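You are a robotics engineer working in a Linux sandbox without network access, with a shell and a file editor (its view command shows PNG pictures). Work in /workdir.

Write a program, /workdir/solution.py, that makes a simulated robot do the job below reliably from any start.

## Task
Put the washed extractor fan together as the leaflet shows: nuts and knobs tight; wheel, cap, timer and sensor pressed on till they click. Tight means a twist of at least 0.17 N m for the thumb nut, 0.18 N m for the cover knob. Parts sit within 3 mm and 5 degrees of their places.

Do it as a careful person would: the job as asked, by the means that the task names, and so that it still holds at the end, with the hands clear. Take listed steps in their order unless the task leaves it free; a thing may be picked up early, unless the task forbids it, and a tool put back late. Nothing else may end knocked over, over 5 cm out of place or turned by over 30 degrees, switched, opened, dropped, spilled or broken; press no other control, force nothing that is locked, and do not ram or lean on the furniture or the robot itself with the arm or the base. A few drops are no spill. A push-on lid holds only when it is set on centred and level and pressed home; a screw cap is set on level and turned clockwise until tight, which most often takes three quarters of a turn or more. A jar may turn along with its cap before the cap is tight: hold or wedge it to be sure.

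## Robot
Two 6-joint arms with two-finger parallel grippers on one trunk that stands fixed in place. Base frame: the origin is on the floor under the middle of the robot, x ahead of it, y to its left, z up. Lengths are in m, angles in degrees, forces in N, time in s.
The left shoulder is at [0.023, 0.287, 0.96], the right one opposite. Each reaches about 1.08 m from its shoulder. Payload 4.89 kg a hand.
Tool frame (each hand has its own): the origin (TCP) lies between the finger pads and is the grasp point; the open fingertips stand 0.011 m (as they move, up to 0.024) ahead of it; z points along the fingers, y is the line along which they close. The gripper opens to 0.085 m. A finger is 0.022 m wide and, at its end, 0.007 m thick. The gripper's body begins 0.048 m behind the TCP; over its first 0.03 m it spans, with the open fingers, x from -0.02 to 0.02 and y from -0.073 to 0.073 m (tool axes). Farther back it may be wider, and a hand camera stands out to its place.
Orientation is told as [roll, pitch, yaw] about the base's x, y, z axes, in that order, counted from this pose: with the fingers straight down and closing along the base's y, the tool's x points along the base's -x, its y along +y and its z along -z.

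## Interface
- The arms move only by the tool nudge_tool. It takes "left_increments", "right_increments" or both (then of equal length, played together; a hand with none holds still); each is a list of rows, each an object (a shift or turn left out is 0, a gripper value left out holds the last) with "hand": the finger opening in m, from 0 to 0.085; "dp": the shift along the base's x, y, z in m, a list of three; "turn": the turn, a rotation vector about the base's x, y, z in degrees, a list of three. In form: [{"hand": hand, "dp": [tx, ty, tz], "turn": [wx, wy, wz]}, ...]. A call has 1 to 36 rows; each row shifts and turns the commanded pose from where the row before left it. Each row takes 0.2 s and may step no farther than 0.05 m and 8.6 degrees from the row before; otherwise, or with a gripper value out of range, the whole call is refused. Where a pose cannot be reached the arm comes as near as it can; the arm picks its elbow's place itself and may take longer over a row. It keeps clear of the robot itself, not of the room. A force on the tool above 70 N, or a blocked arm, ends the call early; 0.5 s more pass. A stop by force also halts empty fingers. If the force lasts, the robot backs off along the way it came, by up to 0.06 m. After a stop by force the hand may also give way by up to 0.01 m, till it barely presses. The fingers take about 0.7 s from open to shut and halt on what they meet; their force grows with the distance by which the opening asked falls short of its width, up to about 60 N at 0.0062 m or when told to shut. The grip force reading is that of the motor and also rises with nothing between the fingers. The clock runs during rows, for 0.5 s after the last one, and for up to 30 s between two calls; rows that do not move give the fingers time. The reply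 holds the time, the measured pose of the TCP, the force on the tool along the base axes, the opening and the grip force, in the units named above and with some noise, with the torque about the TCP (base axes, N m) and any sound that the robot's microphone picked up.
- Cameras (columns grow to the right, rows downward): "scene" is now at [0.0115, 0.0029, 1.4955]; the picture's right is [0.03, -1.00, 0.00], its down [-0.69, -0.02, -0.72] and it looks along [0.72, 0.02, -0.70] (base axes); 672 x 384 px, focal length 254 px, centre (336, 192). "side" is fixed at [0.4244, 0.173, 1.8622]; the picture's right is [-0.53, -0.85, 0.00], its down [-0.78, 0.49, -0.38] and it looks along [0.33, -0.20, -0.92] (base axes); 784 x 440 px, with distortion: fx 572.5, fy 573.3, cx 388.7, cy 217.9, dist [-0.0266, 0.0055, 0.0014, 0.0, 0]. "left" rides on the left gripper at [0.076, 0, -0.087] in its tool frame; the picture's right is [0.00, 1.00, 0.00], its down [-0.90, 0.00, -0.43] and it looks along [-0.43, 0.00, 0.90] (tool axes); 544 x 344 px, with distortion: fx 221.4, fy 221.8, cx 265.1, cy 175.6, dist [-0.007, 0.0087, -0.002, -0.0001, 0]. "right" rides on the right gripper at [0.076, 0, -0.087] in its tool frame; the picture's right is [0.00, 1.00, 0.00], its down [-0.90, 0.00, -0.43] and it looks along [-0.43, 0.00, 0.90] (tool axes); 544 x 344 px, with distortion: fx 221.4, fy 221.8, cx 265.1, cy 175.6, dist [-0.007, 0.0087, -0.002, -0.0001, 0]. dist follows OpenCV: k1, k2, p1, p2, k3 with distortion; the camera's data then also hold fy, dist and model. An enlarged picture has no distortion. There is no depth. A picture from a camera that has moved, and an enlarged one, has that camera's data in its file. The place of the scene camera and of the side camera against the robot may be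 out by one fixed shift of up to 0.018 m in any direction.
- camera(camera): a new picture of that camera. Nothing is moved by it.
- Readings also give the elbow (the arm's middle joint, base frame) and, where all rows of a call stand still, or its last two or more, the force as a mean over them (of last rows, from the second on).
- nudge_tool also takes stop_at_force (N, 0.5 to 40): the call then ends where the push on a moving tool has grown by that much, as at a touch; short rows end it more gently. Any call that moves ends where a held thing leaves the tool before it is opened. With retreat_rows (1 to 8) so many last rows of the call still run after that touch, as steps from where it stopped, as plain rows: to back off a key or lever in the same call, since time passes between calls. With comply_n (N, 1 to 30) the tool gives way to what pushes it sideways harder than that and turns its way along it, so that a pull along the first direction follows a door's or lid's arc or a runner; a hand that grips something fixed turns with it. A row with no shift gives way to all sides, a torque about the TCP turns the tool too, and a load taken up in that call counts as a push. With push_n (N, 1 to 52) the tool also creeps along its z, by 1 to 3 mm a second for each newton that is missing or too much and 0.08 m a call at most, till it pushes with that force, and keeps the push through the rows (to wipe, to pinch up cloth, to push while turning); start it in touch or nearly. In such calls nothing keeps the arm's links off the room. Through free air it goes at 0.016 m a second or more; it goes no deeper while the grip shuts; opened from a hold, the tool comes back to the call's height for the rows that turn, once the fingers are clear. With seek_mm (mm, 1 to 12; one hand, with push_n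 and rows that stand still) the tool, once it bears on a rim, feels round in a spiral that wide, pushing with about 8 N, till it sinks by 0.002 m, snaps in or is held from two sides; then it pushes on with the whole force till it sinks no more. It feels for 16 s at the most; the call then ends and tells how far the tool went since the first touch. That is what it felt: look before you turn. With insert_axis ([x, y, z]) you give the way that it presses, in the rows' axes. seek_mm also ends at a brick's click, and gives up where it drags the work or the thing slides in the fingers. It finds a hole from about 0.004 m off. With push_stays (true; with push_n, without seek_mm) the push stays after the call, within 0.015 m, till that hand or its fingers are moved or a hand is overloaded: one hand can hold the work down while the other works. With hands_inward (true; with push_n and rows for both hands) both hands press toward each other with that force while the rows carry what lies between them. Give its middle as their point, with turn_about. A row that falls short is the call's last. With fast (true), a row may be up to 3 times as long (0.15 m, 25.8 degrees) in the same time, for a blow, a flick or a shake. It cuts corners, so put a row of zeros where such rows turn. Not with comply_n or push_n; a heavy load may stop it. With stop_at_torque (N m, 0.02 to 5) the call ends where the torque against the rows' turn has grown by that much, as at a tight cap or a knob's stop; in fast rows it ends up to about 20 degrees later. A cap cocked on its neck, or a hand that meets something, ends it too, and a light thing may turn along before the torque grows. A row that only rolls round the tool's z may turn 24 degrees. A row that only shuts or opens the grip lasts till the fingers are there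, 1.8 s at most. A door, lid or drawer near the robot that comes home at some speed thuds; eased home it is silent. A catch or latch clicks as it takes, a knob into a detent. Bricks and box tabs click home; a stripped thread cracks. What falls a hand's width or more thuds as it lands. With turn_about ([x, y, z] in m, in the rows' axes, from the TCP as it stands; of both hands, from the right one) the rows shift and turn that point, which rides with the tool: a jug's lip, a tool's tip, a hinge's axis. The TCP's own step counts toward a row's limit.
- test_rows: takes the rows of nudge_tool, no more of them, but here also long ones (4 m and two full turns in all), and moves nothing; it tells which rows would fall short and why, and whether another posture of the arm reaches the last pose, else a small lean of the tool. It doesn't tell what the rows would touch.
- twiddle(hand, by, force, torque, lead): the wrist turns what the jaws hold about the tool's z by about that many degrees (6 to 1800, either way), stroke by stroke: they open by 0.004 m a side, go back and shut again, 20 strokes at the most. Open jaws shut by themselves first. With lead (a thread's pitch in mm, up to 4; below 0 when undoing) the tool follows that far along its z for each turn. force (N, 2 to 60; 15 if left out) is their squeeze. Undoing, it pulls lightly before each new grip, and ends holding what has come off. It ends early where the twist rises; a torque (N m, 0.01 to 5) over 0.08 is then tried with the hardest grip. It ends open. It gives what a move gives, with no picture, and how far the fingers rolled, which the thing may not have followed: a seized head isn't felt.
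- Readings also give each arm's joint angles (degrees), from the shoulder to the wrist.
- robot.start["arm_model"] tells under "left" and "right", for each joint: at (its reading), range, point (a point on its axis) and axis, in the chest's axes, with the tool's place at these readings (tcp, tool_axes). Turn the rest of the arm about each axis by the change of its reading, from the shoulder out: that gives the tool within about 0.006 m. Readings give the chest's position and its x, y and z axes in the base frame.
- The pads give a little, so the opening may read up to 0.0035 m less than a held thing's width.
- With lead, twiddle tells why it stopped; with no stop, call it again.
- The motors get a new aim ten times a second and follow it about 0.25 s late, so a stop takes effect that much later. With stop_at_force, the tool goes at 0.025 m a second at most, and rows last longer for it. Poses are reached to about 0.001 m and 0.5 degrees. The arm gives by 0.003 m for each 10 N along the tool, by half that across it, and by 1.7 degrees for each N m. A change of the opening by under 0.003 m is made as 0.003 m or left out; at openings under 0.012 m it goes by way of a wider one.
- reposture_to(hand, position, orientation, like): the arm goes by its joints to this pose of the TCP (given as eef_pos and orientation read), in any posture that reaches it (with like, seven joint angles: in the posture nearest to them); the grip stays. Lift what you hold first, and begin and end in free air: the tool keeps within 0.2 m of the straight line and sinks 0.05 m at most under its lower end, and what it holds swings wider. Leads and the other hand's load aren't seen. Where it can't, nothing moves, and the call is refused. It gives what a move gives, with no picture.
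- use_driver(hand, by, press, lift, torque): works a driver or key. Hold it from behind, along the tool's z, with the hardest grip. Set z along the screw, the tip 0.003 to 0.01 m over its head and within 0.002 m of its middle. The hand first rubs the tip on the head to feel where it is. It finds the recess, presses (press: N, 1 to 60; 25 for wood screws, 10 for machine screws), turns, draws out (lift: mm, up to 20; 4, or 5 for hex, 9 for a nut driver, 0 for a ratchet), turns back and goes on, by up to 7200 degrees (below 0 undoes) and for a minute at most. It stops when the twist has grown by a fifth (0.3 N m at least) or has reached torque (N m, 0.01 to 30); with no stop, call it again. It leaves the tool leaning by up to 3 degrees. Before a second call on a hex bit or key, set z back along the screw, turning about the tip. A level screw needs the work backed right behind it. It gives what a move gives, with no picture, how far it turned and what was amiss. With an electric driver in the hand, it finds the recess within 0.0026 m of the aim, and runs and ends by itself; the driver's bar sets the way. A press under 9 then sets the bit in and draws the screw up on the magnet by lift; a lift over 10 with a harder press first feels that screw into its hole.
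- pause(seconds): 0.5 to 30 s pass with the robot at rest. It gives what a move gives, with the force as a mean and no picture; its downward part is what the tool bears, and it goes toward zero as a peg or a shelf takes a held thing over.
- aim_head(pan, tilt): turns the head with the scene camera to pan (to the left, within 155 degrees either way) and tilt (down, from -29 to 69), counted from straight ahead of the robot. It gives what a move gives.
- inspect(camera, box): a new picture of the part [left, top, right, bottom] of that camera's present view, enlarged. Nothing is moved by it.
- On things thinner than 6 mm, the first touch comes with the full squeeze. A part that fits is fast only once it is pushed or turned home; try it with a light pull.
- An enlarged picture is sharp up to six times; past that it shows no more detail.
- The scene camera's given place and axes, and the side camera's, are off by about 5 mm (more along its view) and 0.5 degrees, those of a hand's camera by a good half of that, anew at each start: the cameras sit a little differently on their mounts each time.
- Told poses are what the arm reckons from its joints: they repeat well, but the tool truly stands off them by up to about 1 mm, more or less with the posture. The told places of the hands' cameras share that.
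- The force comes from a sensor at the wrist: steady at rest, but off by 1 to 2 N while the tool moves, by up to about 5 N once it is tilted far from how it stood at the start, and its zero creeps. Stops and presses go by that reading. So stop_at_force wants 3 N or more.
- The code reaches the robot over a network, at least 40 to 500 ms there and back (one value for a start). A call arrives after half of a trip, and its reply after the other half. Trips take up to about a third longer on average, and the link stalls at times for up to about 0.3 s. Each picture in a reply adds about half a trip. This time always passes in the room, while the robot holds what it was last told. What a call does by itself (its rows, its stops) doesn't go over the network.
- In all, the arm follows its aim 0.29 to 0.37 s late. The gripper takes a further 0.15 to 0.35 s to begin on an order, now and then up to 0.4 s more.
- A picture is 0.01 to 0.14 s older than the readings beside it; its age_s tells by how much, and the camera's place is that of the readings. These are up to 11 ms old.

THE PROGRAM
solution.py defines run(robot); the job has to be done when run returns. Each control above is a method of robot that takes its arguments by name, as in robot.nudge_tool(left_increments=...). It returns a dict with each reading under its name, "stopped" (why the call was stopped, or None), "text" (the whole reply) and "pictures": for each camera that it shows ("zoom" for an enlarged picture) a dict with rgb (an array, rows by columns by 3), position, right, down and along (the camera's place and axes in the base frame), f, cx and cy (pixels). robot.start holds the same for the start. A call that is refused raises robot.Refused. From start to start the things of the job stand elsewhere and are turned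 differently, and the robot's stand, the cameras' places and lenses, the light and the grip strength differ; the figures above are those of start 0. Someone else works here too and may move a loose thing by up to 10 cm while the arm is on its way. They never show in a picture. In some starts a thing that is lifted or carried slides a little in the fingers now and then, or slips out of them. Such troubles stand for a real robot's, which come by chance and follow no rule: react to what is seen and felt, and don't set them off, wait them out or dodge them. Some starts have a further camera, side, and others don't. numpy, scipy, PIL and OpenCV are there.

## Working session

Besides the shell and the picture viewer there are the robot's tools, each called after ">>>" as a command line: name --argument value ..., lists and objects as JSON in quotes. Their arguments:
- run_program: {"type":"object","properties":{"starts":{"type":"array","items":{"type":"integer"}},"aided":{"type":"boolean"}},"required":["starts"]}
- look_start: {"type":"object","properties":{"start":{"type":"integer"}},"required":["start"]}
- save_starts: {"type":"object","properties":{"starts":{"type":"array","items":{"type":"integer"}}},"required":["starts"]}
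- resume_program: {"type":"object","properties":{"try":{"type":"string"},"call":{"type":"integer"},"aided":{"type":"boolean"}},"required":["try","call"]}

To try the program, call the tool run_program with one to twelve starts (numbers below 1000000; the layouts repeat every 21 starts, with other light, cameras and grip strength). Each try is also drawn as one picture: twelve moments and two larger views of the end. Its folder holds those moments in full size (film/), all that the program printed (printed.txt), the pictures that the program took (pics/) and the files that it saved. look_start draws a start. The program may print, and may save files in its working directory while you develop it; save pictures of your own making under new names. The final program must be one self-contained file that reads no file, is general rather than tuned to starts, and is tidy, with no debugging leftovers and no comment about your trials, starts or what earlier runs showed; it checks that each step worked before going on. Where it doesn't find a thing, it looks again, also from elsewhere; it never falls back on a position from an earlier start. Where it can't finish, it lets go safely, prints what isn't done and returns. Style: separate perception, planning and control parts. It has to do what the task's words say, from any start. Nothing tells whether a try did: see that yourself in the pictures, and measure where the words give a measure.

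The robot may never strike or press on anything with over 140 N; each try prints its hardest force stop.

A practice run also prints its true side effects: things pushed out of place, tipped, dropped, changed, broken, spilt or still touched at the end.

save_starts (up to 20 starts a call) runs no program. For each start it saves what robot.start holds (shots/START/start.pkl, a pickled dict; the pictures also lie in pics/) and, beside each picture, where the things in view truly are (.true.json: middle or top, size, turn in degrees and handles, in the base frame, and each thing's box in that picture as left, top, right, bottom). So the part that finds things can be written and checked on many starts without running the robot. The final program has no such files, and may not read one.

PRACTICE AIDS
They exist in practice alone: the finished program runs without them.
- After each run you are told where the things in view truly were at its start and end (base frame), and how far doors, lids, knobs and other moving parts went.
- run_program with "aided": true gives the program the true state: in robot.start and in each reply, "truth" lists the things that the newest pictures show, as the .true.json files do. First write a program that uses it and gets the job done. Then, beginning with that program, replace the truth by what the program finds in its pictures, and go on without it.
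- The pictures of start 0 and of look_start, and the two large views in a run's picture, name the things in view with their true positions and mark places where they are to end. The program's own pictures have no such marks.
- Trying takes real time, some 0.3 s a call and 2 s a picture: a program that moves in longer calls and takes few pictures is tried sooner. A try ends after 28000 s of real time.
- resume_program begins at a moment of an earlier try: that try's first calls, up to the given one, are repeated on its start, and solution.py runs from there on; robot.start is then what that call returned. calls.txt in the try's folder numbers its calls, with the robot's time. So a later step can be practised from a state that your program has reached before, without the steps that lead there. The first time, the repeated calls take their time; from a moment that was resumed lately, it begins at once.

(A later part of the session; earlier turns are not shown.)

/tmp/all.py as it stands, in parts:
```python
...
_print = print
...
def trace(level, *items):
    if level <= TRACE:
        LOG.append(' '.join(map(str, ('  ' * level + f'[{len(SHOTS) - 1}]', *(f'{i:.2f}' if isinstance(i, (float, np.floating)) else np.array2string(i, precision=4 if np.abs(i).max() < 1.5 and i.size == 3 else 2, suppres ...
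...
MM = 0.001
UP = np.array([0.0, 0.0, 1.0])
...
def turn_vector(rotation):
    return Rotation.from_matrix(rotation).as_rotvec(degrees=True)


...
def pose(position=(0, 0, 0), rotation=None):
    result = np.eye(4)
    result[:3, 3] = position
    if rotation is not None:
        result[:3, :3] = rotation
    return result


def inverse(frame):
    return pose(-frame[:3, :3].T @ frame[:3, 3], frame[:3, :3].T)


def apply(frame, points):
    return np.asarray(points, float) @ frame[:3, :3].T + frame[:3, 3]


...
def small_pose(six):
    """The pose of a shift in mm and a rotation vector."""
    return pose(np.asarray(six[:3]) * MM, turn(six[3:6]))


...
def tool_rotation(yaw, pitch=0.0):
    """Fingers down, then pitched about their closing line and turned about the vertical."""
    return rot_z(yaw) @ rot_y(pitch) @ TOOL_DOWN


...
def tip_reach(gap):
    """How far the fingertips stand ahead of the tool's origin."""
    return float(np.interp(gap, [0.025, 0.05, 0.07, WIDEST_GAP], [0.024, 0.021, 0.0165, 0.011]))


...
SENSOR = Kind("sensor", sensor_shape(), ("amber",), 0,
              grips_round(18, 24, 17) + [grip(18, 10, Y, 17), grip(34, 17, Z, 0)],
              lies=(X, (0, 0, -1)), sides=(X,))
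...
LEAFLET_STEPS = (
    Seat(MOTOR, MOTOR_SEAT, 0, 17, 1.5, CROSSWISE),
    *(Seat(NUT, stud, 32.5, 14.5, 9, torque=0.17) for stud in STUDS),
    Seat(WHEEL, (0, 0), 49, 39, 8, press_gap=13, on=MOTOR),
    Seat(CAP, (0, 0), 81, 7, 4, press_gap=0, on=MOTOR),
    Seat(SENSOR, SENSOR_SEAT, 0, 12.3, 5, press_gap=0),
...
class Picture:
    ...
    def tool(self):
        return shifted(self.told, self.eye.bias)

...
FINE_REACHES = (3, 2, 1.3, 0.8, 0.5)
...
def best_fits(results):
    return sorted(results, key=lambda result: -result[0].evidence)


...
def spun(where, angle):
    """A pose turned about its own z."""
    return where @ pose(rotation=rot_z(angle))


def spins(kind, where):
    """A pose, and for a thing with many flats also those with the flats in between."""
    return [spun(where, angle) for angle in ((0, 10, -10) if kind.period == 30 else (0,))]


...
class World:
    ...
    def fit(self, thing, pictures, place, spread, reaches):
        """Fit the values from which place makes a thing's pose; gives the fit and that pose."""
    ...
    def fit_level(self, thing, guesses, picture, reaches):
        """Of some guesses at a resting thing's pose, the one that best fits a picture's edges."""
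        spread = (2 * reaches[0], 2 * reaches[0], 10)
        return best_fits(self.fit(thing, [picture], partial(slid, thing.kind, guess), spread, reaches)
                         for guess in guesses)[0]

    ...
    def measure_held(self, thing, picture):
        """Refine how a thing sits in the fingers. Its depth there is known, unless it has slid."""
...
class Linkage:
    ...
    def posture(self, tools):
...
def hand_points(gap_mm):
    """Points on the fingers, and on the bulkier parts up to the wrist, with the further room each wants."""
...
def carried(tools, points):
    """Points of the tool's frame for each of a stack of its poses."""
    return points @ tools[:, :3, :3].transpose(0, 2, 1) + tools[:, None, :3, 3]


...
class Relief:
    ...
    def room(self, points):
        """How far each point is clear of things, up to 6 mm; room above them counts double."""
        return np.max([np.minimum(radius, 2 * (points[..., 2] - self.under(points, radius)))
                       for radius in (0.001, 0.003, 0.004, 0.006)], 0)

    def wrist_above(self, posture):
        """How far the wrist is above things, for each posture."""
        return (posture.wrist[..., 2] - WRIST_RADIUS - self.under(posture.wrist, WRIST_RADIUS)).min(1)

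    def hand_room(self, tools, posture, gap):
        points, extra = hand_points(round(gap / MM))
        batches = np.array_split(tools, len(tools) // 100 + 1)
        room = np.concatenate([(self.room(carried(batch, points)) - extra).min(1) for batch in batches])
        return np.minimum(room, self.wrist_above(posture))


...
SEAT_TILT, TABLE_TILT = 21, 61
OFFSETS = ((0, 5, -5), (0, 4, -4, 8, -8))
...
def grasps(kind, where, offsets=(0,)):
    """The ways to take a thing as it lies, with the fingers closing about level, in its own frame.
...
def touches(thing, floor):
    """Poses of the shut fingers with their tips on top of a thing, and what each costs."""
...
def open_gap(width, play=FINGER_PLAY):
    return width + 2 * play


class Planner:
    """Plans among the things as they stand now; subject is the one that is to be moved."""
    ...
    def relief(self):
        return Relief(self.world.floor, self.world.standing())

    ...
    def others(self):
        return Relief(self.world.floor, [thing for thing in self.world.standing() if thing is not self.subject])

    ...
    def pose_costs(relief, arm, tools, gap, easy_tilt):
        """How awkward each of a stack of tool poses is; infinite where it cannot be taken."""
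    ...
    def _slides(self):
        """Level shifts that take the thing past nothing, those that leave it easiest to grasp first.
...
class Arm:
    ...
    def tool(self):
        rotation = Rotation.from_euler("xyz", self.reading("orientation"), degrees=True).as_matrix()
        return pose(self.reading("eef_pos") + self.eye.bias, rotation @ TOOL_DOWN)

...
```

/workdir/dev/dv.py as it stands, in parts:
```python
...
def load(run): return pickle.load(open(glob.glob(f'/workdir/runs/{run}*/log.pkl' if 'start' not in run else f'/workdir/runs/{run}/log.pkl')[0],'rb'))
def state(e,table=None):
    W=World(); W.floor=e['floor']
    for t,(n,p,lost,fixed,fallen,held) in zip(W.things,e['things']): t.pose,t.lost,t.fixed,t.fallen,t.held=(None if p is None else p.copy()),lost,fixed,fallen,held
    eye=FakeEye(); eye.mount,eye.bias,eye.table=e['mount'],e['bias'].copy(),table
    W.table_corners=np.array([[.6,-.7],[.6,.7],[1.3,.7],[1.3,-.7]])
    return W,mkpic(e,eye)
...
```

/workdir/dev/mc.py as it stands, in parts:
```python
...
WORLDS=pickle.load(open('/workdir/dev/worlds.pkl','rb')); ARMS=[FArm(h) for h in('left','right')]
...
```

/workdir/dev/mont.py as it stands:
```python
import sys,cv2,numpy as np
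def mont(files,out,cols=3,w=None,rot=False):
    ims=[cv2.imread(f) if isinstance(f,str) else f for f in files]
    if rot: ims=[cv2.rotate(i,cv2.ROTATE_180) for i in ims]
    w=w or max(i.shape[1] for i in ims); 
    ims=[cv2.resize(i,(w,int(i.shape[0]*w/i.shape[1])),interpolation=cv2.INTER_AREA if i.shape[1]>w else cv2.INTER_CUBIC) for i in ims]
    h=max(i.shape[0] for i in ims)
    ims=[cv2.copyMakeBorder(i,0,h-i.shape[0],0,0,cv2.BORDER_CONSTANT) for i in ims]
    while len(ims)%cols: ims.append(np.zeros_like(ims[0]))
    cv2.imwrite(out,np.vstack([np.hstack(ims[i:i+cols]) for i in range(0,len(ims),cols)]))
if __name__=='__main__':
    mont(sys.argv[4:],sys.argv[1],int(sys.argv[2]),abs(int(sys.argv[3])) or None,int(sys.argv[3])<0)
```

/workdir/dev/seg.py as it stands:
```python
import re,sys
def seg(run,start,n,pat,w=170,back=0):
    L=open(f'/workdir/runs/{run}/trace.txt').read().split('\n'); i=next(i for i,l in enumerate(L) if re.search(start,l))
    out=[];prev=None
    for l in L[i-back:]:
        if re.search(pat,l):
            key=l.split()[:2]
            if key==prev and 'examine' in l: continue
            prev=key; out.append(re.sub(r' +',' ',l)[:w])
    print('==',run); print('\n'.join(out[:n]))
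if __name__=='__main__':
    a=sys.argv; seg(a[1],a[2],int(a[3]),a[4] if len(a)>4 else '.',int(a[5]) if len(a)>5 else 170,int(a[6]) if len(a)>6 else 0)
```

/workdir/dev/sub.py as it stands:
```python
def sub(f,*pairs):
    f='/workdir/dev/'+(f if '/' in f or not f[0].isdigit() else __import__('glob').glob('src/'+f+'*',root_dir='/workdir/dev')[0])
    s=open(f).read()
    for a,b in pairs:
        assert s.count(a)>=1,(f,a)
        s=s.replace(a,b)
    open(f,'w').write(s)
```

```bash
cd /workdir/dev; cat > t_b.py <<'EOF'
from mc import *
L=load('032_start25')
e=L[65]
W,p=state(e)
W.table_corners=WORLDS[4][1]
for t in W.things: dv._print(t.kind.name,None if t.pose is None else t.middle,t.lost,t.fixed,t.fallen)
th=[t for t in W.things if t.kind is SENSOR][0]
dv._print(th.pose)
seat=LEAFLET_STEPS[5]
P=Planner(W,ARMS,th)
for offsets in OFFSETS:
    holds=grasps(th.kind,th.pose,offsets)
    tools=th.pose@holds.tools
    for arm in ARMS:
        po=arm.linkage.posture(tools)
        tilt=np.degrees(np.arccos(-tools[:,2,2]))
        ok=(po.slack>0.003)&(abs(po.roll)<165)&(tilt<61)
        dv._print(arm.side,len(tools),'able',ok.sum(),'best slack',po.slack.max())
        for i in np.flatnonzero(ok):
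            dv._print('   ',holds.widths[i],tilt[i].round(),po.roll[i].round(),po.slack[i].round(3),P.relief.hand_room(tools[i:i+1],arm.linkage.posture(tools[i:i+1]),open_gap(holds.widths[i])))
tools,costs=touches(th,W.floor)
for arm in ARMS:
    po=arm.linkage.posture(tools); c=P.pose_costs(P.others,arm,tools,0,SEAT_TILT)
    dv._print(arm.side,'touch able',np.isfinite(c).sum(),'slack ok',(po.slack>0.003).sum(),po.slack.max())
dv._print(len(P._slides()))
EOF
python t_b.py; python seg.py 032_start25 'plan sensor' 60 2>/dev/null | head -70
```

```text
base plate [0.815 0.05  0.808] False True False
cover [0.909 0.291 0.798] False False False
leaflet [ 1.169 -0.004  0.873] False False False
wheel [0.815 0.066 0.829] False True False
timer [0.679 0.061 0.753] False False False
cap [0.815 0.066 0.851] False True False
thumb nut [0.857 0.066 0.803] False True False
thumb nut [0.773 0.066 0.803] False True False
sensor [1.045 0.017 0.749] False False True
filter [ 0.827 -0.111  0.765] False False False
motor [0.815 0.066 0.808] False True False
knob [0.696 0.295 0.75 ] False False False
knob [0.691 0.234 0.75 ] False False False
[[-0.001  0.965  0.262  1.041]
 [-0.003  0.262 -0.965  0.033]
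 [-1.    -0.002  0.002  0.749]
 [ 0.     0.     0.     1.   ]]
left 198 able 0 best slack -0.024506976264300984
right 198 able 1 best slack 0.004920083385195784
    0.034 60.0 1.0 0.005 [-0.149]
left 330 able 0 best slack -0.022306229184087978
right 330 able 2 best slack 0.007841513393423205
    0.034 60.0 1.0 0.004 [-0.149]
    0.034 60.0 1.0 0.008 [-0.149]
left touch able 0 slack ok 40 0.016140725139578982
right touch able 0 slack ok 2 0.003005375634435148
50
== 032_start25
[53] plan sensor right cost 10.09 gap 44.00 grasp [ 11.55 -27.69 0. 22.65] to [ 0.8756 -0.1736 0.749 ] [ 7.76 -28.98 0. 15. ] False
 [54] confirm sensor score 0.93 shown 1.00 support 0.81 share 0.57 moved [-0.05 -1.97]
 [55] measure sensor support 0.94 share 0.57 moved [ 0.13 -0.15] turn 0.47
[55] plan sensor right cost 10.07 gap 44.00 grasp [ 11.94 -27.52 0. 23.45] to [ 0.8756 -0.1736 0.749 ] [ 7.76 -28.98 0. 15. ] False
 [56] measure sensor support 0.38 share 0.59 moved [0.01 0.44] turn 91.71
Trying again: the sensor is not where it was
 [59] confirm filter score 0.94 shown 1.00 support 0.71 share 0.48 moved [ 0.8 -1.6]
 [59] found sensor [1.044 0.0168 0.749 ] 0.49
 [62] suspects sensor [[1.044, 0.023, 0.75]]
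 [62] examine sensor [1.0454 0.0168 0.7488] down [ 1. 0.002 -0.0021] low -0.26 support 0.90 share 0.61 evidence 446.71
Trying again: there is no way to get at the sensor
 [65] suspects sensor [[1.043, 0.023, 0.75]]
 [65] examine sensor [1.0454 0.0166 0.7488] down [ 1. 0.0034 -0.0036] low -0.23 support 0.90 share 0.60 evidence 444.33
Trying again: there is no way to get at the sensor
 [68] suspects sensor [[1.043, 0.023, 0.75]]
 [68] examine sensor [1.046 0.0167 0.7482] down [ 0.9997 0.0016 -0.0242] low -1.21 support 0.87 share 0.60 evidence 419.14
Trying again: there is no way to get at the sensor
 [71] suspects sensor [[1.044, 0.023, 0.75], [1.032, -0.017, 0.777]]
 [71] examine sensor [1.0455 0.0168 0.7486] down [ 1. 0.0014 -0.0027] low -0.47 support 0.88 share 0.60 evidence 422.51
Trying again: there is no way to get at the sensor
 [74] suspects sensor [[1.044, 0.023, 0.75]]
 [74] examine sensor [1.0455 0.0165 0.7488] down [ 0.9999 0.0018 -0.0121] low -0.43 support 0.89 share 0.59 evidence 430.89
Giving up: there is no way to get at the sensor. Not fitted: sensor, timer, filter, cover, knob, knob.
```

```bash
cd /workdir/dev; cat >> t_b.py <<'EOF'
dv._print('----')
for arm in ARMS:
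    po=arm.linkage.posture(tools); tilt=np.degrees(np.arccos(-tools[:,2,2]))
    ok=np.flatnonzero((po.slack>0.003)&(abs(po.roll)<165))
    pts,extra=hand_points(0)
    for i in ok[:40]:
        T=tools[i:i+1]; r=P.others.room(carried(T,pts))[0]-extra
        j=np.argmin(r)
        dv._print(arm.side,round(tilt[i]),round(po.roll[i]),po.slack[i].round(3),'room',r.min().round(4),pts[j],carried(T,pts)[0,j],'wrist',P.others.wrist_above(arm.linkage.posture(T)),po.wrist[i].round(2).tolist())
dv._print(ARMS[0].linkage.__dict__)
EOF
python t_b.py | sed -n '/----/,$p' | cut -c1-230; grep -n "def leaflet_shape" -A14 src/22_models.py
```

```text
----
left 45 13 0.01 room 0.0045 [ 0.019  0.042 -0.08 ] [0.997 0.093 0.825] wrist [-0.062] [[0.89, 0.11, 0.95], [0.82, 0.12, 0.88], [0.85, 0.25, 0.88]]
left 45 0 0.008 room 0.0045 [ 0.019  0.042 -0.08 ] [0.979 0.078 0.825] wrist [-0.064] [[0.87, 0.06, 0.95], [0.8, 0.08, 0.88], [0.84, 0.21, 0.88]]
left 45 13 0.012 room 0.0045 [ 0.019  0.042 -0.08 ] [0.997 0.098 0.825] wrist [-0.062] [[0.89, 0.11, 0.95], [0.82, 0.13, 0.88], [0.85, 0.26, 0.88]]
left 45 0 0.01 room 0.0045 [ 0.019  0.042 -0.08 ] [0.979 0.083 0.825] wrist [-0.064] [[0.87, 0.07, 0.95], [0.8, 0.09, 0.88], [0.84, 0.22, 0.88]]
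left 45 13 0.008 room 0.0045 [ 0.019  0.042 -0.08 ] [0.997 0.088 0.825] wrist [-0.062] [[0.89, 0.1, 0.95], [0.82, 0.12, 0.88], [0.85, 0.25, 0.88]]
left 45 0 0.006 room 0.0045 [ 0.019  0.042 -0.08 ] [0.979 0.073 0.825] wrist [-0.064] [[0.87, 0.06, 0.95], [0.8, 0.08, 0.88], [0.84, 0.21, 0.88]]
left 45 13 0.006 room 0.0045 [ 0.019  0.042 -0.08 ] [1.002 0.093 0.825] wrist [-0.062] [[0.89, 0.11, 0.95], [0.82, 0.12, 0.88], [0.85, 0.25, 0.88]]
left 45 0 0.004 room 0.0045 [ 0.019  0.042 -0.08 ] [0.984 0.078 0.825] wrist [-0.064] [[0.88, 0.06, 0.95], [0.81, 0.08, 0.88], [0.84, 0.21, 0.88]]
left 45 13 0.007 room 0.0045 [ 0.019  0.042 -0.08 ] [1.002 0.098 0.825] wrist [-0.062] [[0.89, 0.11, 0.95], [0.82, 0.13, 0.88], [0.85, 0.26, 0.88]]
left 45 0 0.006 room 0.0045 [ 0.019  0.042 -0.08 ] [0.984 0.083 0.825] wrist [-0.064] [[0.88, 0.07, 0.95], [0.81, 0.09, 0.88], [0.84, 0.22, 0.88]]
left 45 13 0.004 room 0.0045 [ 0.019  0.042 -0.08 ] [1.002 0.088 0.825] wrist [-0.062] [[0.89, 0.1, 0.95], [0.82, 0.12, 0.88], [0.85, 0.25, 0.88]]
left 45 -153 0.005 room 0.0045 [ 0.019  0.042 -0.08 ] [0.974 0.024 0.853] wrist [-0.056] [[0.91, 0.14, 0.95], [0.84, 0.16, 0.89], [0.86, 0.29, 0.89]]
left 45 27 0.005 room 0.0045 [ 0.019  0.042 -0.08 ] [1.014 0.103 0.825] wrist [-0.056] [[0.91, 0.14, 0.95], [0.84, 0.16, 0.89], [0.86, 0.29, 0.89]]
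left 45 13 0.014 room 0.0045 [ 0.019  0.042 -0.08 ] [0.993 0.093 0.825] wrist [-0.062] [[0.88, 0.11, 0.95], [0.81, 0.12, 0.88], [0.84, 0.25, 0.88]]
left 45 0 0.013 room 0.0016 [ 0.102 -0.018 -0.078] [0.904 0.035 0.766] wrist [-0.064] [[0.87, 0.06, 0.95], [0.8, 0.08, 0.88], [0.83, 0.21, 0.88]]
left 45 -153 0.007 room 0.0045 [ 0.019  0.042 -0.08 ] [0.974 0.029 0.853] wrist [-0.056] [[0.91, 0.15, 0.95], [0.84, 0.16, 0.89], [0.86, 0.29, 0.89]]
left 45 27 0.007 room 0.0045 [ 0.019  0.042 -0.08 ] [1.014 0.108 0.825] wrist [-0.056] [[0.91, 0.15, 0.95], [0.84, 0.16, 0.89], [0.86, 0.29, 0.89]]
left 45 13 0.016 room 0.0045 [ 0.019  0.042 -0.08 ] [0.993 0.098 0.825] wrist [-0.062] [[0.88, 0.11, 0.95], [0.81, 0.13, 0.88], [0.84, 0.26, 0.88]]
left 45 0 0.015 room 0.0016 [ 0.102 -0.018 -0.078] [0.904 0.04  0.766] wrist [-0.064] [[0.87, 0.07, 0.95], [0.8, 0.09, 0.88], [0.83, 0.22, 0.88]]
left 45 -153 0.004 room 0.0045 [ 0.019  0.042 -0.08 ] [0.974 0.019 0.853] wrist [-0.057] [[0.91, 0.14, 0.95], [0.84, 0.15, 0.89], [0.86, 0.28, 0.89]]
left 45 27 0.004 room 0.0045 [ 0.019  0.042 -0.08 ] [1.014 0.098 0.825] wrist [-0.057] [[0.91, 0.14, 0.95], [0.84, 0.15, 0.89], [0.86, 0.28, 0.89]]
left 45 13 0.013 room 0.0045 [ 0.019  0.042 -0.08 ] [0.993 0.088 0.825] wrist [-0.062] [[0.88, 0.1, 0.95], [0.81, 0.12, 0.88], [0.84, 0.25, 0.88]]
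left 45 0 0.011 room 0.0016 [ 0.102 -0.018 -0.078] [0.904 0.03  0.766] wrist [-0.064] [[0.87, 0.06, 0.95], [0.8, 0.08, 0.88], [0.83, 0.21, 0.88]]
right 45 -12 0.003 room 0.0045 [ 0.019  0.042 -0.08 ] [0.951 0.009 0.825] wrist [-0.063] [[0.88, -0.08, 0.95], [0.81, -0.1, 0.88], [0.85, -0.23, 0.88]]
{'base': array([0.06, 0.42, 0.96]), 'span': np.float64(0.8171070230124273), 'offset': np.float64(-0.13394438), 'wrist': np.float64(0.10000986999999997), 'hand': np.float64(0.24204928)}
77:def leaflet_shape():
78-    """A card that leans back on a strut; it faces along -x."""
79-    face = [(-96, 210, 2), (-96, -210, 2), (70, -210, 265), (70, 210, 265)]
80-    return Shape(6).polygon(face, trim=5).convex(face + [(96, 210, 0), (96, -210, 0)])
81-
82-
83-FINGER_WIDTH = 22 * MM
84-WIDEST_GAP = 85 * MM
85-CAMERA_MOUNT = pose([0.076, 0, -0.087], rot_z(90) @ rot_x(-25.46))
86-
87-
88-def tip_reach(gap):
89-    """How far the fingertips stand ahead of the tool's origin."""
90-    return float(np.interp(gap, [0.025, 0.05, 0.07, WIDEST_GAP], [0.024, 0.021, 0.0165, 0.011]))
91-
```

```bash
cd /workdir/dev; cat > t_b2.py <<'EOF'
from mc import *
L=load('032_start25')
W,p=state(L[65])
W.table_corners=WORLDS[4][1]
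th=[t for t in W.things if t.kind is SENSOR][0]
P=Planner(W,ARMS,th)
spot=th.middle+UP*0.009
pts,extra=hand_points(0)
for arm in ARMS:
  res=[]
  for yaw in range(0,360,5):
    for pitch in (35,40,45,50,55,60,65,70,-35,-40,-45,-50,-55,-60,-65,-70):
        R=tool_rotation(yaw,pitch); T=pose(spot-R@(-np.sign(R[2,0])*0.011,0,tip_reach(0)),R)[None]
        po=arm.linkage.posture(T)
        if po.slack[0]>0.003 and abs(po.roll[0])<165:
            r=(P.others.room(carried(T,pts))[0]-extra).min()
            res.append((P.others.wrist_above(po)[0].round(3),r.round(4),yaw,pitch,po.roll[0].round(),po.slack[0].round(3),po.wrist[0].round(2).tolist()))
  for r in sorted(res,reverse=True)[:12]: dv._print(arm.side,*r)
EOF
python t_b2.py
```

```text
left -0.059 0.0045 320 -45 22.0 0.005 [[0.91, 0.13, 0.95], [0.83, 0.15, 0.89], [0.86, 0.28, 0.89]]
left -0.059 0.0045 140 45 -158.0 0.005 [[0.91, 0.13, 0.95], [0.83, 0.15, 0.89], [0.86, 0.28, 0.89]]
left -0.061 0.0045 325 -45 17.0 0.008 [[0.9, 0.12, 0.95], [0.83, 0.13, 0.89], [0.85, 0.27, 0.89]]
left -0.061 0.0045 145 45 -163.0 0.008 [[0.9, 0.12, 0.95], [0.83, 0.13, 0.89], [0.85, 0.27, 0.89]]
left -0.062 0.0045 330 -45 13.0 0.01 [[0.89, 0.11, 0.95], [0.82, 0.12, 0.88], [0.85, 0.25, 0.88]]
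left -0.063 0.0045 335 -45 9.0 0.011 [[0.88, 0.09, 0.95], [0.81, 0.11, 0.88], [0.84, 0.24, 0.88]]
left -0.064 0.0045 345 -45 -0.0 0.008 [[0.87, 0.06, 0.95], [0.8, 0.08, 0.88], [0.84, 0.21, 0.88]]
left -0.064 0.0045 340 -45 4.0 0.01 [[0.88, 0.08, 0.95], [0.81, 0.1, 0.88], [0.84, 0.23, 0.88]]
left -0.064 0.0025 350 -45 -4.0 0.005 [[0.87, 0.05, 0.95], [0.8, 0.07, 0.88], [0.84, 0.2, 0.88]]
left -0.079 0.0045 315 -50 25.0 0.008 [[0.91, 0.16, 0.94], [0.83, 0.17, 0.87], [0.86, 0.3, 0.87]]
left -0.079 0.0045 135 50 -155.0 0.008 [[0.91, 0.16, 0.94], [0.83, 0.17, 0.87], [0.86, 0.3, 0.87]]
left -0.081 0.0045 320 -50 21.0 0.012 [[0.89, 0.14, 0.94], [0.83, 0.15, 0.87], [0.85, 0.29, 0.87]]
right -0.018 0.0045 220 55 163.0 0.004 [[0.88, -0.12, 0.92], [0.82, -0.13, 0.84], [0.85, -0.26, 0.84]]
right -0.018 0.002 40 -55 -17.0 0.004 [[0.88, -0.12, 0.92], [0.82, -0.13, 0.84], [0.85, -0.26, 0.84]]
right -0.043 0.0045 220 60 164.0 0.006 [[0.87, -0.13, 0.9], [0.82, -0.14, 0.82], [0.84, -0.27, 0.82]]
right -0.043 -0.0216 40 -60 -16.0 0.006 [[0.87, -0.13, 0.9], [0.82, -0.14, 0.82], [0.84, -0.27, 0.82]]
right -0.068 -0.0447 40 -65 -13.0 0.004 [[0.86, -0.14, 0.88], [0.82, -0.14, 0.79], [0.84, -0.28, 0.79]]
right -0.069 -0.0606 35 -65 -10.0 0.008 [[0.85, -0.12, 0.88], [0.81, -0.13, 0.79], [0.83, -0.26, 0.79]]
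right -0.085 -0.0132 30 -50 -11.0 0.005 [[0.88, -0.08, 0.94], [0.81, -0.1, 0.86], [0.84, -0.23, 0.86]]
right -0.086 -0.0132 25 -50 -7.0 0.005 [[0.87, -0.07, 0.94], [0.8, -0.08, 0.86], [0.84, -0.21, 0.86]]
right -0.086 -0.0132 20 -50 -3.0 0.004 [[0.86, -0.05, 0.94], [0.8, -0.07, 0.86], [0.84, -0.2, 0.86]]
right -0.093 -0.0892 35 -70 -8.0 0.004 [[0.84, -0.12, 0.86], [0.81, -0.13, 0.77], [0.83, -0.26, 0.77]]
right -0.107 -0.0066 35 -55 -13.0 0.008 [[0.87, -0.1, 0.92], [0.81, -0.12, 0.84], [0.84, -0.25, 0.84]]
right -0.108 -0.0322 35 -60 -12.0 0.009 [[0.86, -0.11, 0.9], [0.81, -0.12, 0.82], [0.84, -0.25, 0.82]]
```

```bash
cd /workdir/dev; ls /workdir/runs/032_start25/film | head -20; grep -n "moved\|Someone\|someone" /workdir/runs/032_start25/*.txt | grep -v "measure\|confirm" | head
```

```text
00_0s.png
01_26s.png
02_79s.png
03_103s.png
04_145s.png
05_188s.png
06_291s.png
07_378s.png
08_479s.png
09_609s.png
10_839s.png
11_941s.png
```

```bash
cd /workdir/dev; cat seg.py; grep -n "held motor" /workdir/runs/032_start15/trace.txt | cut -c1-220; cat src/99_debug.py
```

```text
import re,sys
def seg(run,start,n,pat,w=170,back=0):
    L=open(f'/workdir/runs/{run}/trace.txt').read().split('\n'); i=next(i for i,l in enumerate(L) if re.search(start,l))
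    out=[];prev=None
    for l in L[i-back:]:
        if re.search(pat,l):
            key=l.split()[:2]
            if key==prev and 'examine' in l: continue
            prev=key; out.append(re.sub(r' +',' ',l)[:w])
    print('==',run); print('\n'.join(out[:n]))
if __name__=='__main__':
    a=sys.argv; seg(a[1],a[2],int(a[3]),a[4] if len(a)>4 else '.',int(a[5]) if len(a)>5 else 170,int(a[6]) if len(a)>6 else 0)
29:  [27] held motor [ 0.5  -0.05 -0.01 -0.16 -0.49  0.09] support 0.55 share 0.42 | free [-0.    0.01  0.92 -0.19  0.33 -0.02] 0.58
35:  [28] held motor [-0.48  0.12 -0.01 -0.02  0.04 -0.03] support 0.55 share 0.42 | free [-0.39  0.11 -0.2  -0.02 -0.08 -0.07] 0.55
41:  [29] held motor [ 0.19 -0.2  -0.    0.02  0.66  0.29] support 0.30 share 0.42 | free [-0.39 -0.11 -1.1   0.02  8.29  0.16] 0.51
71:  [39] held motor [ 0.02 -0.02 -0.09 -0.1  -0.15  0.2 ] support 0.73 share 0.43 | free [ 0.11 -0.04 -0.26 -0.1  -0.2   0.19] 0.73


_run, _Picture = run, Picture.__init__
def _init(self, data, told, gap, eye):
    _Picture(self, data, told, gap, eye)
    w = WORLD[0]
    SHOTS.append(dict(pic=data, pos=told, gap=gap, hand=eye.arm.side, mount=eye.mount, bias=eye.bias.copy(), floor=w.floor, truth=TRUTH[0],
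        things=[(t.kind.name, None if t.pose is None else t.pose.copy(), t.lost, t.fixed, t.fallen, t.held) for t in w.things]))
Picture.__init__ = _init
WORLD, _World = [None], World.__init__
def _winit(self):
    _World(self); WORLD[0] = self
World.__init__ = _winit
def run(robot):
    t0 = time.time()
    try:
        _run(Recorder(robot))
    except Exception:
        import traceback; print(traceback.format_exc()[-400:])
    finally:
        pickle.dump(SHOTS, open('log.pkl', 'wb')); open('trace.txt', 'w').write('\n'.join(LOG) + '\n'); print('real', round(time.time() - t0), 'cpu', round(time.process_time()))


SABOTAGE = 0
import random
_carry, DROPPED = Hands.carry, {}
def carry(self, arm, thing, target):
    if SABOTAGE and thing not in DROPPED:
        DROPPED[thing] = rng = random.Random(str(arm.tool.round(4).tolist()))
        if rng.random() < SABOTAGE:
            poses = self.planner(thing).carry(arm, arm.linkage.leaned(target, 0.003))
            rows = [dict(r) for r in arm.rows(poses)] + [dict(STILL) for _ in range(3)]
            at = rng.randrange(1, len(rows) - 3)
            rows[at]["hand"] = min(arm.gap + 0.012, 0.085)
            where = (arm.tool @ thing.held)[:3, 3] + np.sum([r["dp"] for r in rows[:at + 1]], 0)
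            arm.play(rows[:at + 4] + [STILL, STILL, {"hand": 0}, STILL])
            trace(0, 'SABOTAGE', thing.kind.name, at, len(rows), where)
            raise Setback("sabotage")
    return _carry(self, arm, thing, target)
Hands.carry = carry
_persist = persist
def persist(hands, step):
    try: return _persist(hands, step)
    except Setback as setback:
        if not SABOTAGE or getattr(step, 'func', None) is not fit_part: raise
        print('FAILED', step.args[1].kind.name, setback); _persist(hands, lambda: free_hand(hands))
        step.args[1].fixed = True


DRAGTEST = 0
if DRAGTEST:
    def _run(robot):
        hands = Hands(robot, World())
        persist(hands, partial(get_ready, hands))
        for thing in hands.world.things[3:10] + hands.world.things[11:12] + hands.world.things[1:2]:
            try:
                hands.look_round(thing.middle); hands.examine(thing, thing.middle)
                before = thing.middle
                drag(hands, thing); planned = thing.middle - before
                hands.find_again(thing)
                print(thing.kind.name, 'planned', (planned / MM).round(), 'went', ((thing.middle - before) / MM).round(), 'up', thing.pose[2, 2].round(2))
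            except Setback as setback:
                print(thing.kind.name, setback)
        withdraw(hands)
```

```bash
cd /workdir/dev; cat > t_held.py <<'EOF'
from dv import *
import dv; dv.TRACE=0
import re
runs=sys.argv[1:]
for run in runs:
    L=load(run); txt=open(f'/workdir/runs/{run}/trace.txt').read()
    for m in re.finditer(r'\[(\d+)\] held (\w+( nut)?)',txt):
        i=int(m.group(1))-1; e=L[i]
        W,p=state(e)
        held=[t for t in W.things if t.held is not None]
        if not held: dv._print('none',i); continue
        thing=held[0]; pads=pose([0,0,.016])
        place=lambda v: p.tool@pads@small_pose(v)@inverse(pads)@thing.held
        a,_=W.fit(thing,[p],place,(2,1,.3,.5,2,1),FINE_REACHES)
        b,_=W.fit(thing,[p],place,(5,1,5,.5,8,1),(8,5)+FINE_REACHES)
        c,_=W.fit(thing,[p],place,(5,1,5,.5,8,8),(8,5)+FINE_REACHES)
        dv._print(run,i,thing.kind.name,f'{a.support:.2f} {b.support:.2f} {c.support:.2f}',a.values.round(1),c.values.round(1))
EOF
python t_held.py 032_start15 032_start3 032_start0
```

```text
none 26
032_start15 27 motor 0.55 0.58 0.72 [ 0.5 -0.1 -0.  -0.2 -0.5  0.1] [ 0.1  0.   0.7 -0.2  0.1  4.9]
032_start15 28 motor 0.55 0.55 0.57 [-0.5  0.1 -0.  -0.   0.  -0. ] [-0.5  0.1  0.  -0.   0.1  1.5]
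none 38
none 43
none 50
none 58
none 63
none 68
none 72
none 94
none 104
none 114
none 119
none 123
none 128
none 133
none 138
none 145
none 26
none 46
none 62
none 26
none 40
none 47
none 55
none 60
none 65
none 69
none 74
none 84
none 89
none 94
none 99
none 106
```

```bash
cd /workdir/dev; sed -i 's/i=int(m.group(1))-1/i=int(m.group(1))/' t_held.py; python t_held.py 032_start15 032_start3 032_start0 032_start7
```

```text
032_start15 27 motor 0.55 0.58 0.72 [ 0.5 -0.1 -0.  -0.2 -0.5  0.1] [ 0.1  0.   0.7 -0.2  0.1  4.9]
032_start15 28 motor 0.55 0.55 0.57 [-0.5  0.1 -0.  -0.   0.  -0. ] [-0.5  0.1  0.  -0.   0.1  1.5]
032_start15 29 motor 0.30 0.51 0.52 [ 0.2 -0.2 -0.   0.   0.7  0.3] [-0.6 -0.  -0.7  0.1  8.   3.1]
032_start15 39 motor 0.73 0.73 0.73 [ 0.  -0.  -0.1 -0.1 -0.2  0.2] [ 0.1 -0.  -0.2 -0.1 -0.2  0.2]
032_start15 44 thumb nut 0.93 0.90 0.90 [-0.8  0.1 -0.   0.  -0.5  0. ] [-0.4  0.1 -1.   0.   3.1  0.5]
032_start15 51 thumb nut 0.84 0.90 0.90 [ 0.3  0.1  0.  -0.   0.2  0. ] [-0.5  0.1  0.6 -0.   2.7  0.2]
032_start15 59 wheel 0.69 0.76 0.76 [-0.3  0.1  0.1  0.1 -0.4  0. ] [-0.4  0.1  0.7 -0.   0.4  0. ]
032_start15 64 cap 0.89 0.91 0.91 [-0.2  0.1  0.   0.  -0.6 -0. ] [-0.6  0.1  0.5 -0.  -1.6 -0.1]
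032_start15 69 sensor 0.91 0.93 0.93 [-0.4  0.1 -0.  -0.  -0.2 -0. ] [ 0.4  0.1 -1.  -0.   0.5 -0. ]
032_start15 73 sensor 0.94 0.93 0.93 [ 0.1  0.1  0.   0.  -0.4 -0.1] [-0.3  0.1  0.5 -0.   0.6 -0.5]
032_start15 95 sensor 0.94 0.97 0.97 [ 0.6  0.3  0.1  0.1 -0.2 -0.2] [-0.3  0.3  1.3  0.1 -0.4 -0.6]
032_start15 105 sensor 0.94 0.92 0.92 [ 0.1  0.1  0.   0.  -0.6 -0.1] [-0.7  0.1  1.2 -0.   0.2 -0.5]
032_start15 115 sensor 0.86 0.93 0.93 [ 0.   0.1 -0.   0.   0.5 -0. ] [ 1.5  0.2 -2.7  0.1 -0.7 -1.8]
032_start15 120 timer 0.73 0.80 0.80 [ 0.1  0.2  0.  -0.   0.  -0. ] [-0.   0.2  0.3  0.   1.8 -0.1]
032_start15 124 timer 0.85 0.84 0.84 [ 0.4  0.1 -0.  -0.  -0.   0.1] [ 0.7  0.1 -0.4 -0.   0.1 -0. ]
032_start15 129 filter 0.56 0.86 0.86 [-0.2  0.1 -0.1 -0.  -0.3 -0. ] [-0.1  0.1  3.3 -0.  -0.1 -0.2]
032_start15 134 cover 0.77 0.81 0.78 [-0.4 -0.5 -0.1  0.1 -0.1 -0.1] [ 0.9 -0.5 -0.9  0.1 -0.2 -0.1]
032_start15 139 knob 0.87 0.91 0.91 [ 0.3  0.1 -0.1  0.  -0.2  0. ] [ 0.9  0.1 -1.  -0.   1.   0.4]
032_start15 146 knob 0.84 0.86 0.86 [-0.1  0.1 -0.1  0.  -0.5 -0. ] [ 0.3  0.2 -0.6  0.  -0.3 -0. ]
032_start3 27 motor 0.76 0.77 0.77 [ 0.3 -0.1 -0.  -0.   0.8 -0.1] [ 0.3 -0.1 -0.1 -0.1  0.9 -0.2]
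032_start3 47 thumb nut 0.93 0.90 0.90 [-0.1 -0.2 -0.   0.  -0.4  0. ] [ 0.1 -0.2 -0.6  0.   2.7  0.1]
032_start3 63 thumb nut 0.87 0.86 0.86 [-0.1 -0.2 -0.  -0.  -0.2  0.1] [ 0.1 -0.2 -0.3  0.  -0.2  0.5]
032_start0 27 motor 0.72 0.72 0.72 [ 0.2  0.2 -0.  -0.   0.6  0. ] [ 0.2  0.2 -0.1 -0.   0.6  0. ]
032_start0 41 thumb nut 0.87 0.92 0.92 [-0.2 -0.   0.  -0.  -0.1 -0. ] [-0.7  0.1  0.5  0.   2.4 -0. ]
032_start0 48 thumb nut 0.89 0.91 0.91 [-0.1  0.1  0.  -0.  -0.3 -0. ] [-0.5  0.1  0.2  0.   2.3  0.1]
032_start0 56 wheel 0.66 0.78 0.77 [-0.2  0.1  0.1 -0.   0.1  0. ] [-0.5 -0.1  1.  -0.1  0.2  0. ]
032_start0 61 cap 0.90 0.92 0.92 [-0.1  0.1  0.   0.  -0.7  0. ] [-0.5  0.1  0.6  0.  -1.5  0. ]
032_start0 66 sensor 0.96 0.92 0.93 [ 0.1  0.1 -0.  -0.  -0.8  0.2] [ 0.1  0.1 -0.  -0.  -0.8  0.4]
032_start0 70 sensor 0.86 0.92 0.92 [-0.1 -0.1 -0.   0.  -0.2  0. ] [ 1.  -0.  -1.9 -0.  -1.3 -0. ]
032_start0 75 timer 0.85 0.83 0.81 [ 0.3  0.1  0.1  0.   0.2 -0. ] [-0.   0.   0.7 -0.   1.8  0.1]
032_start0 85 timer 0.89 0.88 0.88 [-0.   0.1  0.   0.1 -0.2  0. ] [-0.2  0.1  0.2  0.1 -0.3  0.2]
032_start0 90 filter 0.82 0.86 0.86 [-0.1  0.  -0.1 -0.1  0.2  0.1] [ 0.3  0.1 -0.7 -0.1  0.1 -0. ]
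032_start0 95 cover 0.74 0.74 0.73 [-0.3 -0.1  0.1  0.1  0.2 -0.2] [ 1.1 -0.1  0.2  0.1  0.2 -0.2]
032_start0 100 knob 0.90 0.91 0.91 [-0.9 -0.1 -0.1  0.  -0.3 -0. ] [-0.6 -0.  -0.4  0.  -0.1 -0. ]
032_start0 107 knob 0.82 0.82 0.83 [ 0.3 -0.1 -0.  -0.  -0.9  0. ] [ 0.5 -0.1 -0.3 -0.  -0.9  0.3]
032_start7 27 motor 0.69 0.69 0.69 [ 0.1 -0.   0.   0.   0.5 -0.2] [ 0.1 -0.   0.1 -0.   0.6 -0.3]
032_start7 32 thumb nut 0.90 0.91 0.90 [-0.2 -0.1  0.   0.  -0.3  0. ] [-0.5 -0.1 -0.  -0.   2.4  0.3]
032_start7 39 thumb nut 0.88 0.91 0.90 [-0.5 -0.1  0.  -0.  -0.1 -0. ] [-1.  -0.1  0.3  0.   2.6 -0.2]
032_start7 47 wheel 0.75 0.78 0.78 [-0.2 -0.1  0.1  0.1  0.3 -0. ] [-0.4 -0.1  0.7  0.  -0.1 -0. ]
032_start7 52 cap 0.90 0.92 0.92 [ 0.1 -0.1  0.   0.  -0.7  0. ] [-0.3 -0.1  0.5  0.  -1.6  0. ]
032_start7 57 sensor 0.79 0.81 0.80 [ 0.1 -0.   0.   0.   0.7  0. ] [ 1.1  0.   0.6 -0.   6.7  0.5]
032_start7 61 sensor 0.84 0.92 0.91 [-0.1 -0.1 -0.  -0.   0.3  0. ] [ 1.3 -0.1 -2.2 -0.  -0.8  0. ]
032_start7 66 timer 0.86 0.85 0.86 [-0.2 -0.  -0.   0.  -0.3 -0.2] [-0.2 -0.  -0.1  0.1 -0.3 -0.3]
032_start7 70 timer 0.84 0.85 0.84 [-0.4 -0.2 -0.   0.1 -0.1 -0.1] [-0.1 -0.2 -0.4  0.  -0.3 -0.4]
032_start7 75 filter 0.83 0.83 0.83 [ 0.  -0.2 -0.1  0.1  0.3 -0.4] [ 0.1 -0.2 -0.2  0.1  0.3 -0.4]
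032_start7 80 cover 0.74 0.76 0.75 [-0.3  0.2 -0.1  0.1  0.2 -0. ] [ 0.9  0.  -0.3  0.1  0.7 -0.4]
032_start7 85 knob 0.83 0.88 0.87 [-0.2  0.  -0.1 -0.  -0.7  0. ] [ 0.4  0.  -0.9 -0.  -0.2  0.6]
032_start7 92 knob 0.91 0.93 0.93 [ 0.2 -0.1 -0.   0.  -0.2 -0. ] [ 0.5 -0.1 -0.5  0.   0.8  0.1]
```

```bash
cd /workdir/dev; cp -r src src_032; python - <<'EOF'
from sub import sub
sub('40',('''        def place(values):
            return picture.tool @ pads @ small_pose(values) @ inverse(pads) @ thing.held

        fit, where = self.fit(thing, [picture], place, (2, 1, 0.3, 0.5, 2, 1), FINE_REACHES)
        free, slipped = self.fit(thing, [picture], place, (5, 1, 5, 0.5, 8, 1), (8, 5) + FINE_REACHES)
''','''        def place(values, angle=0):
            return spun(picture.tool, angle) @ pads @ small_pose(values) @ inverse(pads) @ thing.held

        fit, where = self.fit(thing, [picture], place, (2, 1, 0.3, 0.5, 2, 1), FINE_REACHES)
        free, slipped = best_fits(self.fit(thing, [picture], partial(place, angle=angle), (5, 1, 5, 0.5, 8, 8),
                                           (8, 5) + FINE_REACHES) for angle in (0, 8, -8))[0]
'''),
('''        fit, where = self.fit_level(thing, spins(thing.kind, thing.pose), picture, FINE_REACHES)
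        if not (is''','''        guesses = spins(thing.kind, thing.pose) if abs(thing.pose[2, 2]) > 0.9 else [thing.pose]
        fit, where = self.fit_level(thing, guesses, picture, FINE_REACHES)
        if not (is'''))
EOF
cat > t_held.py <<'EOF'
from dv import *
import dv; dv.TRACE=0
import re
runs=sys.argv[1:]
for run in runs:
    L=load(run); txt=open(f'/workdir/runs/{run}/trace.txt').read()
    for m in re.finditer(r'\[(\d+)\] held (\w+( nut)?)',txt):
        i=int(m.group(1)); e=L[i]
        W,p=state(e)
        thing=[t for t in W.things if t.held is not None][0]; h=thing.held.copy()
        try: W.measure_held(thing,p); d=thing.held@inverse(h); c=apply(thing.held,thing.kind.shape.middle)-apply(h,thing.kind.shape.middle); r=turn_vector(d[:3,:3])
        except Setback as s: dv._print(run,i,s); continue
        if abs(r).max()>2 or abs(c).max()>0.0015: dv._print(run,i,thing.kind.name,(c/MM).round(1),r.round(1))
EOF
python t_held.py 032_start15 032_start3 032_start0 032_start7 032_start8 032_start9 032_start11 032_start24
```

```text
032_start15 27 motor [0.1 0.  0.7] [-0.2  0.1  4.9]
032_start15 28 motor [-0.3  0.1 -0.2] [-0.1  0.  10.9]
032_start15 29 motor [-0.7 -0.  -0.7] [0.1 8.  3.1]
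032_start15 115 sensor [ 1.4 -0.  -2.6] [ 0.1 -0.7 -1.8]
032_start15 120 timer [ 0.5 -0.2 -0.2] [0.2 2.7 0. ]
032_start15 129 filter [-0.1  0.1  3.3] [-0.  -0.1 -0.2]
032_start0 56 wheel [-0.5 -0.1  1. ] [-0.1  0.1 -8. ]
032_start0 70 sensor [ 0.8 -0.  -1.9] [-0.  -1.3 -0. ]
032_start7 61 sensor [ 1.2 -0.2 -2.3] [-0.1 -0.9 -8. ]
032_start8 48 thumb nut [-1.4  0.   1.7] [ 0.  -1.2  0.1]
032_start8 76 sensor [ 1.2  0.  -2.4] [-0. -1. -0.]
032_start8 102 cover [-0.1  0.1  3.5] [0.1 0.1 0. ]
032_start9 61 sensor [ 0.8 -0.2 -2.5] [-0.  -2.8 -0.2]
032_start9 73 timer [ 0.3  0.1 -0.5] [0.1 2.5 0. ]
032_start11 61 sensor [ 1.1  0.1 -2.1] [ 0.  -0.7  0.1]
032_start24 65 sensor [ 0.9 -0.1 -2.5] [ 0.1 -1.4  8.1]
```

```bash
cd /workdir/runs; for r in 032_start{0,7,8,9,11,24,15,1,2,5}; do echo == $r; grep -A8 "held sensor" $r/trace.txt | grep "held sensor\|inserted\|sought" | cut -c1-150 | tail -3; done; grep -n "def sensor_shape" -A12 /workdir/dev/src/22_models.py
```

```text
== 032_start0
  [70] held sensor [-0.14 -0.06 -0.01  0.03 -0.17  0.  ] support 0.86 share 0.34 | free [ 0.99 -0.03 -1.86 -0.01 -1.3  -0.  ] 0.92
[70] inserted to 12.29 off [0.   0.36]
[70] sought to 3.68 off [-0.81  0.18]
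== 032_start7
  [61] held sensor [-0.1  -0.05 -0.01 -0.03  0.26  0.  ] support 0.84 share 0.34 | free [ 1.29 -0.09 -2.24 -0.   -0.77  0.  ] 0.92
[61] inserted to 12.35 off [-0.15  0.13]
[61] sought to 3.45 off [-0.36 -0.25]
== 032_start8
  [76] held sensor [-0.21  0.04 -0.01 -0.03  0.13 -0.  ] support 0.84 share 0.34 | free [ 1.31  0.03 -2.38 -0.01 -0.99 -0.  ] 0.92
[76] inserted to 12.81 off [-0.25 -0.28]
[76] sought to 3.70 off [-0.43 -0.29]
== 032_start9
  [57] held sensor [-0.53 -0.23 -0.01  0.    0.45 -0.02] support 0.73 share 0.35 | free [ 2.11 -0.14  3.15 -0.01  6.21 -0.05] 0.70
  [61] held sensor [-0.03 -0.2  -0.   -0.01 -0.09 -0.  ] support 0.86 share 0.34 | free [ 1.25 -0.21 -2.61 -0.01 -2.62 -0.  ] 0.91
[61] inserted to 4.08 off [ 0.28 -0.08]
== 032_start11
  [61] held sensor [-0.13  0.08 -0.01  0.03  0.24  0.  ] support 0.84 share 0.35 | free [ 1.18  0.11 -2.18  0.01 -0.72  0.  ] 0.93
[61] inserted to 12.69 off [-0.15 -0.63]
[61] sought to 3.37 off [-0.96 -1.07]
== 032_start24
  [65] held sensor [-0.34 -0.01 -0.01 -0.02  0.08  0.  ] support 0.84 share 0.35 | free [ 1.12 -0.03 -2.45  0.   -1.35  0.  ] 0.93
[65] inserted to 12.88 off [0.01 0.3 ]
[65] sought to 3.88 off [-0.32 -0.55]
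== 032_start15
  [105] held sensor [ 0.14  0.14  0.05  0.01 -0.6  -0.07] support 0.94 share 0.39 | free [-0.66  0.12  1.1   0.03  0.06 -0.13] 0.92
  [115] held sensor [ 0.04  0.11 -0.01  0.03  0.46 -0.01] support 0.86 share 0.36 | free [ 1.5   0.1  -2.7   0.02 -0.61 -0.  ] 0.93
[115] inserted to 3.15 off [-0.64  0.28]
== 032_start1
  [57] held sensor [ 0.42  0.26 -0.04 -0.   -0.42 -0.02] support 0.95 share 0.39 | free [ 0.26  0.13  0.21  0.    0.41 -0.04] 0.91
  [61] held sensor [-0.04  0.13 -0.01  0.03  0.19 -0.  ] support 0.87 share 0.33 | free [ 1.35  0.11 -2.37  0.02 -1.    0.  ] 0.92
[61] inserted to 4.00 off [ 0.72 -0.09]
== 032_start2
  [61] held sensor [-0.02  0.2  -0.   -0.01  0.14  0.  ] support 0.86 share 0.35 | free [ 1.4   0.21 -2.41 -0.03 -1.48 -0.  ] 0.90
[61] inserted to 12.46 off [-0.6  -0.35]
[61] sought to 3.53 off [-1.11 -0.55]
== 032_start5
  [71] held sensor [-0.5  -0.02 -0.01 -0.02 -0.05 -0.07] support 0.71 share 0.34 | free [ 2.16 -0.2  -3.49 -0.01  0.6  -0.08] 0.83
  [81] held sensor [-0.2  -0.33 -0.01 -0.13  0.26  0.08] support 0.85 share 0.36 | free [ 1.73 -0.37 -3.48 -0.02 -2.14  0.01] 0.91
[81] inserted to 3.68 off [0.33 0.71]
49:def sensor_shape():
50-    shape = Shape(1).turned([(7.7, 0), (9, 1), (9, 31.3), (6.7, 34)], rims=[0, 3])
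51-    for stripe in (21.6, 24.6, 27.6):
52-        shape.circle(9, stripe - 0.37).circle(9, stripe + 0.37)
53-    return shape
54-
55-
56-def timer_shape():
57-    return Shape(1).block((36, 26, 34), 0, 2).circle(6.1, 36)
58-
59-
60-def filter_shape():
61-    shape = Shape().block((14, 60, 50), 0, 1.5)
```

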